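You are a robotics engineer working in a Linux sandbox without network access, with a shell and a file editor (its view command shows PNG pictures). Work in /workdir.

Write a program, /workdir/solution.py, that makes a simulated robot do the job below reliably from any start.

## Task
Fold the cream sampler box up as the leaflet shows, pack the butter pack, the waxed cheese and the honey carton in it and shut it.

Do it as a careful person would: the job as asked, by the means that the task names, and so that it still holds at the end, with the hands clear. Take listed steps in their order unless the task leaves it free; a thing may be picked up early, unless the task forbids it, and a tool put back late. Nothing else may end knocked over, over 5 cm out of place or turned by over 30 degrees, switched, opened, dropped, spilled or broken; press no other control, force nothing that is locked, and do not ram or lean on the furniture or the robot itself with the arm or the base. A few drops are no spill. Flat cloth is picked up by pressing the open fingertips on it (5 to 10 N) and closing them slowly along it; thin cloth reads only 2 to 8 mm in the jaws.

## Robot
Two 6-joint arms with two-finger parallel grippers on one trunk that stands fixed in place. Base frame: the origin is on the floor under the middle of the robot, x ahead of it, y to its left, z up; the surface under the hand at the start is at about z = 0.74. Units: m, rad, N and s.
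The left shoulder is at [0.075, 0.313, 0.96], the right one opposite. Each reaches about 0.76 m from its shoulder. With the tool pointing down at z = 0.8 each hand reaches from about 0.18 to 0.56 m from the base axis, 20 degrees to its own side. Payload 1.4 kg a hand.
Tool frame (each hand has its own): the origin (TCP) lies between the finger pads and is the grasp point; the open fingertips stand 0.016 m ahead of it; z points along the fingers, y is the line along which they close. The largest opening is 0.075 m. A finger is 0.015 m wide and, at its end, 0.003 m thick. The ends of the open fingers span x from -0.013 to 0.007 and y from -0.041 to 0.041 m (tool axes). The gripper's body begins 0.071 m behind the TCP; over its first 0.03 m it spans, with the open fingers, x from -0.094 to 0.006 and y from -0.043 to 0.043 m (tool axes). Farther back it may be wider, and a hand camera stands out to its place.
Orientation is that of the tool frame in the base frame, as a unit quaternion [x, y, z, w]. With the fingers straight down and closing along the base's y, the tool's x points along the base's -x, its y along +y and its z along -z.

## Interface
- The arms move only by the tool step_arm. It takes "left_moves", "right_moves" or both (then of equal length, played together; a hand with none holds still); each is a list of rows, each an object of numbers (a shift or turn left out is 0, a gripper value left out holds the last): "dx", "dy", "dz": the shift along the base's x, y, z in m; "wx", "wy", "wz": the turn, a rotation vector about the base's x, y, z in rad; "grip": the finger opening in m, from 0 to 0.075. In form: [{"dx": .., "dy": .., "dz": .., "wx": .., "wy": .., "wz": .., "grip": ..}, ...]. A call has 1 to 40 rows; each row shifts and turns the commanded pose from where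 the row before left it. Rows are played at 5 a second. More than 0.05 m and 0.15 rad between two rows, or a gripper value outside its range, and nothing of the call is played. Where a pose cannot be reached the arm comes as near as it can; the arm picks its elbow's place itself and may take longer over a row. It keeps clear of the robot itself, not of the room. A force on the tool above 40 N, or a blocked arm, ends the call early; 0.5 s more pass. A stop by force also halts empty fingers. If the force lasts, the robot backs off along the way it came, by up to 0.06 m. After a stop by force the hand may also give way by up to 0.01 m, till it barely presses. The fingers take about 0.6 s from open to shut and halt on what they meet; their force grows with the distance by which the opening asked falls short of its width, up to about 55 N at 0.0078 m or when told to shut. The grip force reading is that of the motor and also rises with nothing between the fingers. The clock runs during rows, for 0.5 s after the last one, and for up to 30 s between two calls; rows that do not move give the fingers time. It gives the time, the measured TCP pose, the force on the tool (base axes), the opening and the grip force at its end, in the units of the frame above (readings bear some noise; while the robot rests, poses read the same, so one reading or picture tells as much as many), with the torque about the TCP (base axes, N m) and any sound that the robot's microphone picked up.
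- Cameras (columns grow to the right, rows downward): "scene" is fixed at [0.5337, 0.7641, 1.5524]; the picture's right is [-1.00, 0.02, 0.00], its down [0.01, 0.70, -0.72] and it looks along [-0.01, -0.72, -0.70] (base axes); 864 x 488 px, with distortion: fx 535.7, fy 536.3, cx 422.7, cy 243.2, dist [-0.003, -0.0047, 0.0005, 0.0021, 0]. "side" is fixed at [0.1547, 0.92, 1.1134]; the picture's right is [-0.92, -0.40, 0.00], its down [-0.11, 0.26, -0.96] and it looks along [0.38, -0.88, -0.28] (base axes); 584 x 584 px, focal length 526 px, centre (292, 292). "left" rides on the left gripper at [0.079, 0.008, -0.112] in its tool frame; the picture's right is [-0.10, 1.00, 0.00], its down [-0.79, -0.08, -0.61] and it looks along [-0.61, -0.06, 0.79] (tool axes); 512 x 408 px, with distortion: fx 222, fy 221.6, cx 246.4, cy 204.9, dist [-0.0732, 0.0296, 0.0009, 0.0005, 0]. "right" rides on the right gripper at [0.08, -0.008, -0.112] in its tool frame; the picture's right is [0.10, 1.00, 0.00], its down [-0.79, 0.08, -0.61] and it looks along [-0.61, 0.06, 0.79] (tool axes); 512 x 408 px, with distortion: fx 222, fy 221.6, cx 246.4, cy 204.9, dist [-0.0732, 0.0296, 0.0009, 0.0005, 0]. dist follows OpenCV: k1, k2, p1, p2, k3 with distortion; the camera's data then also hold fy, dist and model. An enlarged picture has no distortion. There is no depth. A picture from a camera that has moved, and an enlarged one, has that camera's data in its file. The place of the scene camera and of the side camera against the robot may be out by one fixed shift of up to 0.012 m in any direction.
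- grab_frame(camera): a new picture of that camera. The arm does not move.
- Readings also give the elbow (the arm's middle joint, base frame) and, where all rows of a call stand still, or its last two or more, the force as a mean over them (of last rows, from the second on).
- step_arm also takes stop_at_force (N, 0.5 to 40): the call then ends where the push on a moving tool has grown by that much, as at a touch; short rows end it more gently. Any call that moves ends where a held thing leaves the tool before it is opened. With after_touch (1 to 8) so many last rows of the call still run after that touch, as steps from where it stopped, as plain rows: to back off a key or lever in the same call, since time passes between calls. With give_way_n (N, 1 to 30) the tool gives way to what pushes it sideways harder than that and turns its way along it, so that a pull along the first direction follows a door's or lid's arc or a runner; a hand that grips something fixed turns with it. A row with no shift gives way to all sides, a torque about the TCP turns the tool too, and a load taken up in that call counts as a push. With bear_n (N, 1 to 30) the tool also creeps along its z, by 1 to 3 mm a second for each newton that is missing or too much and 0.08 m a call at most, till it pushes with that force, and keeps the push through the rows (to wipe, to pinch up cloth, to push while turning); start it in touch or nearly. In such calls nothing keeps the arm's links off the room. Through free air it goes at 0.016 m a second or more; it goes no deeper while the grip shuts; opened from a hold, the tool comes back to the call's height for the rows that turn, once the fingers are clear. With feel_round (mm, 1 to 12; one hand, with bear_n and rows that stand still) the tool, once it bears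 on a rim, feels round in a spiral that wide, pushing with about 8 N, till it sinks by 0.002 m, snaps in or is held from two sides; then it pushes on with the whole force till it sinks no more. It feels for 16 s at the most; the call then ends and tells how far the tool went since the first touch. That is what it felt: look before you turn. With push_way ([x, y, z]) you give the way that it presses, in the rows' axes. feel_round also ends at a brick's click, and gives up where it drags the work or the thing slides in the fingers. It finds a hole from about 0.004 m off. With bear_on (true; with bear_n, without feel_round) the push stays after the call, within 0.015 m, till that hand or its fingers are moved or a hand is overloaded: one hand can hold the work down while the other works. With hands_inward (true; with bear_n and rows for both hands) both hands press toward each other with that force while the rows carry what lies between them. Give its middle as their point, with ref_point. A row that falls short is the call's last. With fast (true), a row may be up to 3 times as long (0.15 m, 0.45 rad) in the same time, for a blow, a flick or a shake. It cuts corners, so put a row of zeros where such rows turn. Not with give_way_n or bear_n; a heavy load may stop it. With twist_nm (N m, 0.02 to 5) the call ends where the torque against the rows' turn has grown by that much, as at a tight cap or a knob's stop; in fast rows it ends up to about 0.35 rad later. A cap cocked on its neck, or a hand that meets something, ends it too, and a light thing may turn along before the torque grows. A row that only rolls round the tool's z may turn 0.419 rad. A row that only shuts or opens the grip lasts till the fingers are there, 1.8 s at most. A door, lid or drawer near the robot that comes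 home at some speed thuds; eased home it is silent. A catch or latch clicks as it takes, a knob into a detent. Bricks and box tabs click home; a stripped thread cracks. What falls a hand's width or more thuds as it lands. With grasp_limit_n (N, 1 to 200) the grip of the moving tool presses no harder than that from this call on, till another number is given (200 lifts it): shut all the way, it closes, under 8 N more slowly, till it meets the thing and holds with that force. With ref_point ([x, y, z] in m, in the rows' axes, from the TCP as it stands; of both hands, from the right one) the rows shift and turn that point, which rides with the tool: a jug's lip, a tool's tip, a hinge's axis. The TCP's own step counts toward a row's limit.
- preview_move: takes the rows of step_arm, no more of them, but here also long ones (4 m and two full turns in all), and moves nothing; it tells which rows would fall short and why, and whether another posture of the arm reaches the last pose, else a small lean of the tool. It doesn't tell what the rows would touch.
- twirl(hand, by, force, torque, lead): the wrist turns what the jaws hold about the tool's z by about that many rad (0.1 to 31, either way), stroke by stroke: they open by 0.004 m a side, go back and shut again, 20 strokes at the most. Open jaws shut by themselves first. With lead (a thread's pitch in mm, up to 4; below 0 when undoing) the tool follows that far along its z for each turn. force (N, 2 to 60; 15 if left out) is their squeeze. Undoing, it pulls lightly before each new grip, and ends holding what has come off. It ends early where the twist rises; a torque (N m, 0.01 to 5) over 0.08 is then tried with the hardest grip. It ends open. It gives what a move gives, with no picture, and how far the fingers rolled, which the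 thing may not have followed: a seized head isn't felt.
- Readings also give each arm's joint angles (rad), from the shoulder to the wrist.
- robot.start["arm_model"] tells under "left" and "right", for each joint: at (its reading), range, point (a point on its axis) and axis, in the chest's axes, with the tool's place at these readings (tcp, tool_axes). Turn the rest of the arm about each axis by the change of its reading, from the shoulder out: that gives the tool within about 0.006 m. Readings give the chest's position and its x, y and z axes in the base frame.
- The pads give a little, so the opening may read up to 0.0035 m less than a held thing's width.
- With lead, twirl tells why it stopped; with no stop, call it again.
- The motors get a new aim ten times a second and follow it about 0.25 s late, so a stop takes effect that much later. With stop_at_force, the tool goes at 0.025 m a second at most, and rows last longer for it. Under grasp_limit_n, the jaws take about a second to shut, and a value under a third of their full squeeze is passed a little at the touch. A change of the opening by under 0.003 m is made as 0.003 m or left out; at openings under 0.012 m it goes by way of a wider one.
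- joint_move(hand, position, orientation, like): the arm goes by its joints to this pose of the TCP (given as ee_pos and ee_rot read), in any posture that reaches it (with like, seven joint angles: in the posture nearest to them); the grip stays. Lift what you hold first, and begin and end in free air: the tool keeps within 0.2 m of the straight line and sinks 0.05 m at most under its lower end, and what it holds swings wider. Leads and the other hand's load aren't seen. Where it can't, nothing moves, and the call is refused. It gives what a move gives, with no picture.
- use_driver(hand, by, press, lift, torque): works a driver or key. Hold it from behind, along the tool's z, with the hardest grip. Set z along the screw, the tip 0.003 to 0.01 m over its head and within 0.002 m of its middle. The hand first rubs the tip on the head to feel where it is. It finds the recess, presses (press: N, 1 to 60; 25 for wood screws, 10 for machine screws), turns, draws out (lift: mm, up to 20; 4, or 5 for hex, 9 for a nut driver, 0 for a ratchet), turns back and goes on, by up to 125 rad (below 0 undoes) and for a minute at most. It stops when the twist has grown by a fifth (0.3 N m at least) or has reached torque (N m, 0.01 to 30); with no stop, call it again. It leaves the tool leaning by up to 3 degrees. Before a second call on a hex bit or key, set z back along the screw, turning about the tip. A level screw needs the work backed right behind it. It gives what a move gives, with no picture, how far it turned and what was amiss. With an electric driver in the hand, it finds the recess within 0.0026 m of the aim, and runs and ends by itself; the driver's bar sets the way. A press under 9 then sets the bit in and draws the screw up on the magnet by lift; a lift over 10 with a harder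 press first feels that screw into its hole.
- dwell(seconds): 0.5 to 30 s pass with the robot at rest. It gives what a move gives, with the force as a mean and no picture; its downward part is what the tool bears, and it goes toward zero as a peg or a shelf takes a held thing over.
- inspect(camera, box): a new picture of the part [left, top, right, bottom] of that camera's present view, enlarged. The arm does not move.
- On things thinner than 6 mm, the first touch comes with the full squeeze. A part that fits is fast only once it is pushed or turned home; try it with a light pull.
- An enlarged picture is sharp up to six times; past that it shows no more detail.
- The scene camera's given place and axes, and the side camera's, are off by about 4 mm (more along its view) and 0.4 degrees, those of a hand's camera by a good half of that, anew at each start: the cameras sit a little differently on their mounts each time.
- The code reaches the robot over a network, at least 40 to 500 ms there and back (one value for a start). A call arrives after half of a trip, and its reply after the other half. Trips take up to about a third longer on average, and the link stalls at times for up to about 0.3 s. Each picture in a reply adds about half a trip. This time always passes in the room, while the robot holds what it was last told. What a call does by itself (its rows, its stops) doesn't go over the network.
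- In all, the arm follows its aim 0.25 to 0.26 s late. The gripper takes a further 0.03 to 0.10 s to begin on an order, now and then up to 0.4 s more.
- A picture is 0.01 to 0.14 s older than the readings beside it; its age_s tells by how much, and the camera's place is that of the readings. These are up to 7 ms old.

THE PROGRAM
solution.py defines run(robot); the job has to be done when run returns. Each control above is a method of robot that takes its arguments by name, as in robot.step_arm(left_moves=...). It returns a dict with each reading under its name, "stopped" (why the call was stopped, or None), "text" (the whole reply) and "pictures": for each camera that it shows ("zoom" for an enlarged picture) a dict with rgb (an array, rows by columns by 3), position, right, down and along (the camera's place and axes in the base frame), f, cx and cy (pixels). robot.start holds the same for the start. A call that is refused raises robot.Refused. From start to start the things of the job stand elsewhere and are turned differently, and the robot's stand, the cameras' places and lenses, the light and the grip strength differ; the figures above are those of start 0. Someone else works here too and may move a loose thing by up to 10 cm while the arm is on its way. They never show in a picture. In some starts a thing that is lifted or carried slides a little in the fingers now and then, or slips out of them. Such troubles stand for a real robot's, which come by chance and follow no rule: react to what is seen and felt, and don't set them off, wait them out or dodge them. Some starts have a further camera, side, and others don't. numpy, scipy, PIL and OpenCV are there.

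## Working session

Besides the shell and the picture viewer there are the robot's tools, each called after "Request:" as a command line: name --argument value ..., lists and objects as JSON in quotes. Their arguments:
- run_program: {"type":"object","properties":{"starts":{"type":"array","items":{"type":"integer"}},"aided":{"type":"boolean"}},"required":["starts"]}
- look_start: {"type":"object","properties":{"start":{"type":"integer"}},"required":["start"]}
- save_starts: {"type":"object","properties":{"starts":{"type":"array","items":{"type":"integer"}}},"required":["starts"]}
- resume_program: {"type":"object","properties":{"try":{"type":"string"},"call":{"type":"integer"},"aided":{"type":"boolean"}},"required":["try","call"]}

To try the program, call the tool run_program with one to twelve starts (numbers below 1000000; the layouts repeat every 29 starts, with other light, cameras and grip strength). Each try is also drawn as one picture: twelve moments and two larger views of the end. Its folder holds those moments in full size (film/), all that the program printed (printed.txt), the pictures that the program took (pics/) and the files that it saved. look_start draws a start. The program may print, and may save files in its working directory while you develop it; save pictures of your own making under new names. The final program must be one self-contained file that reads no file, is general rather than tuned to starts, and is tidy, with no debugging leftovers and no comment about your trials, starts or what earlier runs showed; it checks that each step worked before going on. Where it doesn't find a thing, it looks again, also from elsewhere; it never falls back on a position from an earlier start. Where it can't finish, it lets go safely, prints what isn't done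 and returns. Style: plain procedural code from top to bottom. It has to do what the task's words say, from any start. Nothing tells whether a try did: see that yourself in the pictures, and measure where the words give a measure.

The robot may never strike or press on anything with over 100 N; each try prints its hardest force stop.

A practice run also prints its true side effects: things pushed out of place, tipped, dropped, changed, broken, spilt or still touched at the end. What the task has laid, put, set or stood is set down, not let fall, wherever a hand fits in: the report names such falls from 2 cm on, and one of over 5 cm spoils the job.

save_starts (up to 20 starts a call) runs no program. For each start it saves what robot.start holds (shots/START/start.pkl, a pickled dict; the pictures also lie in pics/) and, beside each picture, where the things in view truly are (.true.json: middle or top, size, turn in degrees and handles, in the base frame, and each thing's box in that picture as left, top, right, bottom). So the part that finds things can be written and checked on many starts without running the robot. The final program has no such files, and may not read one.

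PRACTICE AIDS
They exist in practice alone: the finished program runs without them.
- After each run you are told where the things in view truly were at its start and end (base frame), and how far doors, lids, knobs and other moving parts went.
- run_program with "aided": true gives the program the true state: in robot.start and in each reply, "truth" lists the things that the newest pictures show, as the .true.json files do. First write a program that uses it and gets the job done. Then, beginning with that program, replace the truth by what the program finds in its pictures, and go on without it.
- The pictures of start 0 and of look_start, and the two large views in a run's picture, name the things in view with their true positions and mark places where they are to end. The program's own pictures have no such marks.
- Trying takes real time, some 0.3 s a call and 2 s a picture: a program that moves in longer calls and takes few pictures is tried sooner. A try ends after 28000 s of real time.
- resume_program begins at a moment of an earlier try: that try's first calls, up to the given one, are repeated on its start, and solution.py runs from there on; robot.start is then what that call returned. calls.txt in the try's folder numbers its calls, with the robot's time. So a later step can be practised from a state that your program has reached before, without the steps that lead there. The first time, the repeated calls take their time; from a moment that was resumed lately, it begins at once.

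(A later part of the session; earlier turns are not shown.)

```bash
cd /workdir; cat w/steps.py
```

```text
from lib import *
Z=np.array([0,0,1.])
def cs(a): return np.cos(np.radians(a)),np.sin(np.radians(a))
def rot(ax,d): return Rot.from_rotvec(np.array(ax,float)/np.linalg.norm(ax)*np.radians(d)).as_matrix()
def other(h): return H[1-H.index(h)]
def sg(h): return 1 if h=='left' else -1
def lean(e,t,R=DOWN):
    """tool top leans toward horizontal direction e by t degrees"""
    return rot(np.cross(Z,e),t)@R
def across(e):
    """fingers down, closing along e, camera toward the robot"""
    y=e if e[1]>0 else -e
    return np.c_[np.cross(y,-Z),y,-Z]
def outer(R,e,g): return TIP+[0,np.sign(R[:,1]@e)*g/2,0]
def hold(x,h,p,R,F=20):
    x.go(**{h:[P(p+Z*.1,R,0,[0,0,0]),P(p+Z*.012)]})
    x.go(**{h:[P(p+Z*.003,F=[0,0,-3]),P(F=[0,0,-F])]},v=.008,df=6)
def unhold(x,h,up=.1):
    p=x.ctip(h); x.go(**{h:[P(F=[0,0,0]),P(p+Z*up)]},df=8)
def bite(x,h,o,e,L,top=38,N=12,T=5,t0=8,roll=.8,FH=20,pitch=0,key=None,g=.05):
    """friction lift. o hinge point on table, e outward, L panel length"""
    R0=rot(e,pitch*-np.sign(e[1]))@across(e); R=lean(e,t0,R0); off=outer(R,e,g); k=other(h)
    x.go(**{h:[P(o+e*(L+.013)+Z*.07,R,g,[0,0,0],off),P(o+e*(L+.013)+Z*.01,off=off)]})
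    x.go(**{h:[P(o+e*(L+.013),F=-3*Z,off=off),P(o+e*(L-.003),F=-6*e-3.5*Z,off=off),P(off=off)]},v=.006)
    p=x.tip(h,off); x.log('  seat',(p-o)@e*1000-L*1000,(p[2]-.74)*1000)
    x.go(**{h:P(p,F=-N*e-4*Z,off=off),k:P(F=.6*N*e-FH*Z)})
    p=x.tip(h,off); x.log('  seat',(p-o)@e*1000-L*1000,(p[2]-.74)*1000)
    w=[]
    w.append(P(p,F=-N*e-Z,off=off)); arc=np.cumsum([0,.001,.002,.002,.003,.003,.004,.004]+[.005]*30); arc=np.degrees(arc/L)
    for i,a in enumerate(list(arc[arc<top])+[top]):
        c,s=cs(a); r=e*c+Z*s; c,s=cs(a*.6); rf=e*c+Z*s; t=Z*c-e*s
        w.append(P(p+L*(r-e),lean(e,t0-roll*a,R0),F=-N*rf+t*min(T,1+i*.9)*np.interp(a,[18,35],[1,.4]),off=off))
    x.go(**{h:w},df=6)
    x.st('bitten',[h],key)
    p=x.ctip(h,off)
    x.go(**{h:[P(F=[0,0,0],off=off),P(p+e*.025+Z*.005,lean(e,t0,R0),off=off)],k:P(F=-FH*Z)},df=6)
    x.st('rest',[],key)
def wedge(x,h,o,e,L,top=140,T=3.5,t0=40,t1=45,r=None,pitch=0,key=None,g=.07,back=60,wait=2):
    R0=rot(e,pitch*-np.sign(e[1]))@across(e); R=lean(e,t0,R0); off=outer(R,e,g); r=r or L-.011
    x.go(**{h:[P(o+e*(L+.018)+Z*.025,R,g,[0,0,0],off),P(o+e*(L+.018)+Z*.004,off=off)]})
    x.go(**{h:[P(o+e*(r-.002)+Z*.003,F=-2*e,off=off),P(off=off)]},v=.007)
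    x.st('under',[h],key); x.log('  tipz',(x.tip(h,off)[2]-.74)*1000)
    w=[]
    for a in np.linspace(10,top,14):
        c,s=cs(a); tt=t0+(t1-t0)*np.clip((a-70)/50,0,1)
        w.append(P(o-e*.003+r*(e*c+Z*s),lean(e,tt,R0),F=(Z*c-e*s)*T if a>40 else -e*T+Z*T*.7,off=off))
    x.go(**{h:w+[P(off=off)]*(1+wait*5)})
    x.st('over',[h],key)
    w=[]
    for a in np.linspace(top,back,5):
        c,s=cs(a); w.append(P(o-e*.003+r*(e*c+Z*s),lean(e,t0+(t1-t0)*np.clip((a-70)/50,0,1),R0),F=[0,0,0],off=off))
    x.go(**{h:w+[P(o+e*(L+.02)+Z*(L+.02),off=off)]})
    x.st('rest',[],key)
def side(x,h):
    s=sg(h); e=x.B@[0,s,0]; o=x.W(0,s*101.5,0); k=other(h); key=['Ls' if s>0 else 'Rs']
    hold(x,k,x.W(0,-s*45,0),lean(-e,22,across(e)))
    bite(x,h,o,e,.051,key=key,top=36,roll=.6)
    wedge(x,h,o,e,.051,key=key)
def ear(x,h,f,top=160,sa=72,s0=.014):
    s=sg(h); e=x.B@[0,s,0]; U=x.B@[f,0,0]; c,sn=cs(sa); d=e*c+Z*sn; n=Z*c-e*sn
    o=x.W(f*63,s*101.5,0)+d*s0; R=lambda a: lean(e,np.interp(a,[40,130],[40,0]),across(e))
    def at(a): c,s=cs(a); return o+np.interp(a,[60,130],[.047,.040])*(U*c+n*s)-n*np.interp(a,[-30,0,90],[.0,0,0])
    def ff(a): c,s=cs(a); return 1.2*(n*c-U*s)
    p=at(0)+e*.022
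    x.go(**{h:[P(p+e*.03+Z*.06,R(0),0,[0,0,0]),P(p)]})
    for A in ([0,10,20,30,40,50],[60,70,80,90,100],list(range(110,top+1,10))+[top]*3):
        x.go(**{h:[P(at(a),R(a),F=ff(a)) for a in A]})
        x.st('ear %d'%A[-1],[h])
    x.go(**{h:[P(at(a),R(max(a,120)),F=[0,0,0]) for a in np.linspace(top,top-60,4)]+[P(at(top-60)+Z*.07)]})
    x.st('ear rest',[])
def ear(x,h,f,top=150,sa=80,s0=.027,r=.028):
    s=sg(h); e=x.B@[0,s,0]; U=x.B@[f,0,0]; c,sn=cs(sa); d=e*c+Z*sn; n=Z*c-e*sn
    o=x.W(f*63,s*101.5,1.5)+d*s0
    def at(a): c,s=cs(a); return o+r*(U*c+n*s)
    def R(a): c,s=cs(a); X=-(U*c+n*s); return np.c_[X,np.cross(-d,X),-d]
    a0=0 if f>0 else 28
    p=at(0)+e*.004
    q=x.ctip(h); x.go(**{h:[P(p+d*.07,R(a0),.035,[0,0,0])]},w=.14); x.go(**{h:[P(p),P(g=0),P(),P()]},v=.02)
    x.st('pinched',[h])
    for A in ([15,30,45,60],list(np.linspace(70,top,8))+[top]*4):
        x.go(**{h:[P(at(a),R(max(a,a0))) for a in A]})
        x.st('ear %d'%A[-1],[h])
    x.go(**{h:[P(at(a),R(a)) for a in np.linspace(top,85,6)]+[P(g=.025),P(),P(at(85)+Z*.06)]})
    x.st('ear rest',[])
    return R
def thing(x,name): return [t for t in x.truth if t['name'].startswith(name)][0]
def yawR(a): return rz(a)@DOWN
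def move_item(x,h,p,a,q,b,up=.008):
    p=np.r_[p[:2],.748]; q=np.r_[q[:2],.749]
    x.go(**{h:[P(p+Z*.1,yawR(a),.075,[0,0,0]),P(p)]})
    x.go(**{h:P(g=0)},grasp_limit_n=6); x.go(**{h:[P(),P()]}); x.st('grip',[h],[]); x.log(x.r[h+'_finger_force'])
    x.go(**{h:[P(p+Z*up),P(q+Z*up,yawR(b)),P(q)]},v=.02)
    x.go(**{h:[P(g=.075),P(),P(),P(q+Z*.1)]},grasp_limit_n=200)
def turn_box(x,h,c1,da):
    s=sg(h); e=x.B@[0,s,0]; R=lean(e,5,across(e)); p=x.W(-35,s*103.5,26)
    x.go(**{h:[P(p+Z*.08+e*.008,R,.04,[0,0,0]),P(p+e*.008),P(p,g=.02),P(g=0),P(),P()]})
    w=[P(x.c+(c1-x.c)*t+rz(da*t)@(p-x.c),rz(da*t)@R) for t in np.linspace(0,1,10)]
    x.go(**{h:w+[P(),P(g=.03),P(),P(),P(w[-1][0]+Z*.09+rz(da)@e*.008)]})
    x.setframe(); x.log('box',x.c,np.degrees(np.arctan2(x.B[1,0],x.B[0,0])),x.c*1000-c1*1000)
def front(x):
    h='right'; e=x.B@[-1,0,0]; o=x.W(-66.5,0,0); key=['fw','wt','iw']
    hold(x,'left',x.W(5,15,0),lean(-e,33,across(e)))
    bite(x,h,o,e,.105,key=key,top=26,roll=.7,T=4)
def roll(x):
    h='right'; e=x.B@[-1,0,0]; o=x.W(-66.5,0,0); R0=across(e); L=.105; r=.093
    x.go(right=[P(o+e*(L+.02)+Z*.03,lean(e,40,R0),0,[0,0,0]),P(o+e*(L+.02)+Z*.006),P(o+e*r+Z*.005)],v=.015)
    x.st('under',[h])
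    for A in (range(10,61,10),(70,80,90)):
        w=[]
        for a in A:
            c,s=cs(a); t=Z*c-e*s; w.append(P(o+r*(e*c+Z*s)-t*.004,F=3*t))
        x.go(right=w); x.st('up',[h])
    x.pic('left')
    o2=o+Z*.052
    for A in ((10,20,30),(40,50,60),(70,80,90)):
        w=[]
        for a in A:
            c,s=cs(a); t=-Z*s-e*c; w.append(P(o2+.043*(Z*c-e*s)-t*.003,lean(e,np.interp(a,[20,90],[40,5]),R0),F=6*t-2*Z))
        x.go(right=w+[P()],v=.01); x.st('roll',[h]); x.zoom('side',o2,.12)
def raise_front(x):
    h='right'; e=x.B@[-1,0,0]; o=x.W(-66.5,0,1.5); R0=across(e); key=['fw','wt','iw','Ls','Rs','Lfe','Rfe']
    def D(a): c,s=cs(a); return e*c+Z*s
    def at(f,a,r=.028): return o+.053*D(f)+r*D(a)
    R=lean(e,45,R0); g=.04; off=outer(R,e,g)
    x.go(right=[P(o+e*.125+Z*.03,R,g,[0,0,0],off),P(o+e*.12+Z*.006,off=off),P(at(0,20,.03)-Z*.004,off=off)],v=.012)
    x.go(right=[P(at(0,45),g=0),P(),P()],v=.006); x.st('pinched',[h],key)
    for A in ((10,20,30),(40,50,60),(70,80,90,90)):
        x.go(right=[P(at(f,45+f*.68),lean(e,45-f*.68,R0),F=-1*Z-e*1) for f in A]); x.st('up',[h],key)
    x.zoom('side',o+Z*.04,.12)
    x.go(right=[P(at(f,45+f*.68),lean(e,45-f*.68,R0),F=[0,0,0]) for f in (75,60,50)]+[P(g=.03),P(),P(at(50,80,.075))]); x.st('rest',[h],key)
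def roll(x):
    h='right'; e=x.B@[-1,0,0]; o=x.W(-66.5,0,1.5); R0=across(e); key=['fw','wt','iw','Ls','Rs','Lfe','Rfe']
    def D(a): c,s=cs(a); return e*c+Z*s
    def at(f,a,r=.04): return o+.053*D(f)+r*D(a)+.005*D(a-90)
    x.go(right=[P(at(45,80,.075)+e*.03,lean(e,30,R0),0),P(at(45,80)+e*.025)])
    g=.06
    for A in (((45,80,0),(60,100,1.5),(75,118,3),(90,135,4)),((90,150,5),(90,165,6),(90,180,6))):
        x.go(right=[P(at(f,a),lean(e,np.interp(a,[110,170],[30,0]),R0),F=T*D(a+90)) for f,a,T in A]+[P()],v=.008); x.st('roll',[h],key); x.zoom('side',o+Z*.04,.12)
    p=x.ctip(h)
    def inner(g): return TIP+[0,-np.sign(R0[:,1]@e)*g/2,0]
    x.go(right=[P(p+e*gg/2,g=gg) for gg in (.015,.03,.045,.06)]+[P()]); x.st('open',[h],key)
    for A in (((195,.058),(210,.054),(225,.046)),((240,.036),(255,.026),(270,.016))):
        x.go(right=[P(at(90,a,.036)+e*gg/2,g=gg,F=-Z*5*max(0,-cs(a)[0])) for a,gg in A]+[P()],v=.005); x.st('down',[h],key); x.zoom('side',o+Z*.04,.12)
    r=x.go(right=[P(o+Z*.016-e*.004,g=0),P(),P(),P()]); x.st('shut',[h],key); x.log(r['text'][-300:])
    x.go(right=[P(g=.03),P(),P(),P(o+Z*.12)]); x.st('rest',[h],key); x.zoom('side',o+Z*.04,.12)
def lock(x):
    h='right'; e=x.B@[-1,0,0]; o=x.W(-66.5,0,1.5); R0=across(e); key=['fw','wt','iw','Ls','Rs','Lfe','Rfe']
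    def at(th,r=.037): c,s=cs(th); return o+Z*(.053-r*s)-e*(.007+r*c)
    for A in (((0,.058,8),(12,.054,11),(25,.050,13)),((35,.044,13),(45,.038,13),(55,.032,12)),((65,.025,10),(75,.018,8))):
        r=x.go(right=[P(at(th)+e*gg/2,g=gg,F=-Z*T) for th,gg,T in A]+[P()],v=.005); x.st('down',[h],key)
    r=x.go(right=[P(o+Z*.016-e*.004,g=0,F=-Z*5),P(),P(),P()]); x.st('shut',[h],key); x.log(r['text'][-200:]); x.zoom('side',o+Z*.04,.12)
    x.go(right=[P(g=.03,F=[0,0,0]),P(),P(),P(o+Z*.12)]); x.st('rest',[h],key); x.zoom('side',o+Z*.04,.12)
def flatten(x,h,o,e,L,top=172,key=None,wait=3,g=.07,F=8,t0=40):
    """wedge under a raised panel and carry it over until it lies on its parent"""
    R0=across(e); R=lean(e,t0,R0); off=outer(R,e,g); r=L-.010
    x.go(**{h:[P(o+e*(L+.018)+Z*.025,R,g,[0,0,0],off),P(o+e*(L+.018)+Z*.004,off=off)]})
    x.go(**{h:[P(o+e*(r-.002)+Z*.003,F=-2*e,off=off),P(off=off)]},v=.007)
    x.st('under',[h],key)
    w=[]
    for a in np.linspace(10,130,13):
        c,s=cs(a); w.append(P(o-e*.003+r*(e*c+Z*s),F=(Z*c-e*s)*5 if a>40 else -e*4+Z*4,off=off))
    x.go(**{h:w}); x.st('130',[h],key)
    w=[]
    for a in np.linspace(140,top,4):
        c,s=cs(a); w.append(P(o+r*(e*c+Z*s)+Z*.004,F=(Z*c-e*s)*F,off=off))
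    x.go(**{h:w+[P(off=off)]*(1+wait*5)}); x.st('flat',[h],key)
    w=[]
    for a in np.linspace(top,70,5):
        c,s=cs(a); w.append(P(o+r*(e*c+Z*s),F=[0,0,0],off=off))
    x.go(**{h:w+[P(o+e*(L+.02)+Z*(L+.02),off=off)]})
    x.st('rest',[],key)
def flatten(x,h,o,e,L,top=175,key=None,wait=3,F=8,t0=40):
    R0=across(e); R=lean(e,t0,R0); r=L-.010
    x.go(**{h:[P(o+e*(L+.018)+Z*.025,R,0,[0,0,0]),P(o+e*(L+.018)+Z*.005)]})
    x.go(**{h:[P(o+e*(r-.002)+Z*.004,F=-2*e),P()]},v=.007)
    x.st('under',[h],key)
    w=[]
    for a in np.linspace(10,130,13):
        c,s=cs(a); w.append(P(o+r*(e*c+Z*s),F=(Z*c-e*s)*5 if a>40 else -e*4+Z*4))
    x.go(**{h:w}); x.st('130',[h],key)
    w=[]
    for a in np.linspace(140,top,4):
        c,s=cs(a); w.append(P(o+r*(e*c+Z*s)+Z*.004,F=(Z*c-e*s)*F))
    x.go(**{h:w+[P()]}); x.st('flat',[h],key)
    x.go(**{h:[P()]*(wait*5)}); x.st('flat',[h],key)
    w=[]
    for a in np.linspace(top,70,5):
        c,s=cs(a); w.append(P(o+r*(e*c+Z*s),F=[0,0,0]))
    x.go(**{h:w+[P(o+e*(L+.02)+Z*(L+.02))]})
    x.st('rest',[],key)
def flap(x):
    e=x.B@[1,0,0]; o=x.W(240,0,0); key=['fl','lid','bw']
    hold(x,'right',x.W(175,0,0),lean(-e,42,across(e)),F=26)
    bite(x,'left',o,e,.0415,key=key,top=40,roll=.5,N=16,T=9,FH=26)
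    x.zoom('side',o,.12)
    flatten(x,'left',o,e,.0415,key=key)
    x.zoom('side',o,.12)
def flap(x):
    e=x.B@[1,0,0]; o=x.W(240,0,0); key=['fl','lid','bw']; h='left'
    hold(x,"right",x.W(-10,0,0),lean(-e,15,across(e)),F=20)
    bite(x,h,x.W(66.5,0,0),e,.215,key=key,top=28,roll=.8,N=12,T=2.5,FH=20)
    x.zoom('side',o,.15)
    R=lean(e,40,across(e)); L=.0415; r=L-.010
    x.go(left=[P(o+e*(L+.02)+Z*.04,R,0,[0,0,0]),P(o+e*(L+.02)+Z*.006),P(o+e*(r-.004)+Z*.005)],v=.015); x.st('under',[h],key)
    unhold(x,'right'); 
    x.go(right=P(x.W(180,0,100)))
    x.go(right=[P(x.W(180,0,30)),P(x.W(180,0,5),F=-3*Z),P(F=-22*Z)],left=[P(),P(F=2*Z),P(o+e*r+Z*.01,F=5*Z-3*e)],v=.01,df=6); x.st('pressed',H,key)
    x.zoom('side',o,.15)
    for A in ((25,40,55,70),(85,100,115,130)):
        w=[]
        for a in A:
            c,s=cs(a); w.append(P(o+r*(e*c+Z*s),F=(Z*c-e*s)*6))
        x.go(left=w); x.st('%d'%a,[h],key)
    w=[]
    for a in np.linspace(140,175,4):
        c,s=cs(a); w.append(P(o+r*(e*c+Z*s)+Z*.004,F=(Z*c-e*s)*9))
    x.go(**{h:w+[P()]}); x.st('flat',[h],key)
    x.go(**{h:[P()]*15}); x.st('flat',[h],key); x.zoom('side',o,.12)
    w=[]
    for a in np.linspace(175,70,5):
        c,s=cs(a); w.append(P(o+r*(e*c+Z*s),F=[0,0,0]))
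    x.go(**{h:w+[P(o+e*(L+.02)+Z*(L+.02))]})
    x.st('rest',[],key)
def carry_box(x,h,p,R,c1,da):
    x.go(**{h:[P(p+Z*.09,R,.04,[0,0,0]),P(p),P(g=0),P(),P()]})
    w=[P(x.c+(c1-x.c)*t+rz(da*t)@(p-x.c),rz(da*t)@R) for t in np.linspace(0,1,10)]
    x.go(**{h:w+[P(),P(g=.03),P(),P(),P(w[-1][0]+Z*.09)]})
    x.setframe(); x.log('box',x.c*1000,np.degrees(np.arctan2(x.B[1,0],x.B[0,0])),x.c*1000-c1*1000)
def wing(x,h):
    s=sg(h); e=x.B@[0,s,0]; o=x.W(183,s*97.3,0); k=other(h); key=['Lw' if s>0 else 'Rw','lid']
    hold(x,k,x.W(178,-s*55,0),lean(-e,22,across(e)))
    bite(x,h,o,e,.042,key=key,top=40,roll=.6,t0=12)
    flatten(x,h,o,e,.042,key=key)
    x.zoom('side',o,.12)
def bite(x,h,o,e,L,N=17,t0=12,t1=4,FH=28,key=None,g=.05,zc=.024,FC=5):
    R0=across(e); R=lean(e,t0,R0); off=outer(R,e,g); k=other(h)
    x.go(**{h:[P(o+e*(L+.013)+Z*.07,R,g,[0,0,0],off),P(o+e*(L+.013)+Z*.01,off=off)]})
    x.go(**{h:[P(o+e*(L+.013),F=-3*Z,off=off),P(o+e*(L-.003),F=-6*e-3.5*Z,off=off),P(off=off)]},v=.006)
    p=x.tip(h,off)
    x.go(**{h:P(p-e*.004,F=-N*e-4*Z,off=off),k:P(F=FC*e-FH*Z)})
    p=x.tip(h,off); x.log('  seat',round((p-o)@e*1000-L*1000,1),round((p[2]-.74)*1000,1))
    w=[P(p,F=-N*e-Z,off=off)]+[P(p+Z*zc*t,lean(e,t0+(t1-t0)*t,R0),F=-N*e,off=off) for t in np.linspace(0,1,7)]
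    c,s=cs(45); q=p+L*(e*c+Z*s-e)
    w+=[P(p+(q-p)*.5+Z*zc*.5,F=-N*.7*e-2*Z,off=off),P(q,F=-N*.35*e-2*Z,off=off),P(q,F=[0,0,0],off=off)]
    x.go(**{h:w},df=7); x.st('bitten',[h],key)
    x.go(**{h:[P(q+Z*.03,off=off),P(o+e*(L+.02)+Z*.06,R,off=off)],k:P(F=-20*Z)},df=6)
    x.st('rest',[],key)
def flatten(x,h,o,e,L,top=175,key=None,wait=3,F=8,t0=40,g=.06):
    R=lean(e,t0,across(e)); r=L-.010; off=outer(R,e,g)
    x.go(**{h:[P(o+e*(L+.015)+Z*.03,R,g,[0,0,0],off),P(o+e*(L+.015)+Z*.01,off=off)]})
    x.go(**{h:[P(o+e*(L+.015)-Z*.002,F=-2*Z,off=off),P(off=off)]},v=.005)
    z0=x.tip(h,off)[2]-.74; x.log('  z0',round(z0*1000,1))
    o=o+Z*z0
    x.go(**{h:[P(o+e*(L+.015)+Z*.001,F=[0,0,0],off=off),P(o+e*(r-.004)+Z*.001,F=-3*e,off=off),P(off=off)]},v=.006)
    x.st('under',[h],key); x.log('  ',x.L(x.tip(h,off)))
    w=[]
    for a in np.linspace(10,130,13):
        c,s=cs(a); gg=np.interp(a,[50,110],[g,0]); w.append(P(o+r*(e*c+Z*s)-R[:,1]*np.sign(R[:,1]@e)*gg/2,g=gg,F=(Z*c-e*s)*5 if a>40 else -e*4+Z*4))
    x.go(**{h:w}); x.st('130',[h],key)
    w=[]
    for a in np.linspace(140,top,4):
        c,s=cs(a); w.append(P(o+r*(e*c+Z*s)+Z*.004,F=(Z*c-e*s)*F))
    x.go(**{h:w+[P()]}); x.st('flat',[h],key)
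    x.go(**{h:[P()]*(wait*5)}); x.st('flat',[h],key)
    w=[]
    for a in np.linspace(top,70,5):
        c,s=cs(a); w.append(P(o+r*(e*c+Z*s),F=[0,0,0]))
    x.go(**{h:w+[P(o+e*(L+.02)+Z*(L+.02))]})
    x.st('rest',[],key)
def wing(x,h):
    s=sg(h); e=x.B@[0,s,0]; o=x.W(188,s*97.3,0); k=other(h); key=['Lw' if s>0 else 'Rw','lid']
    hold(x,k,x.W(184,-s*60,0),lean(-e,22,across(e)))
    bite(x,h,o,e,.042,key=key)
    flatten(x,h,o,e,.042,key=key)
```

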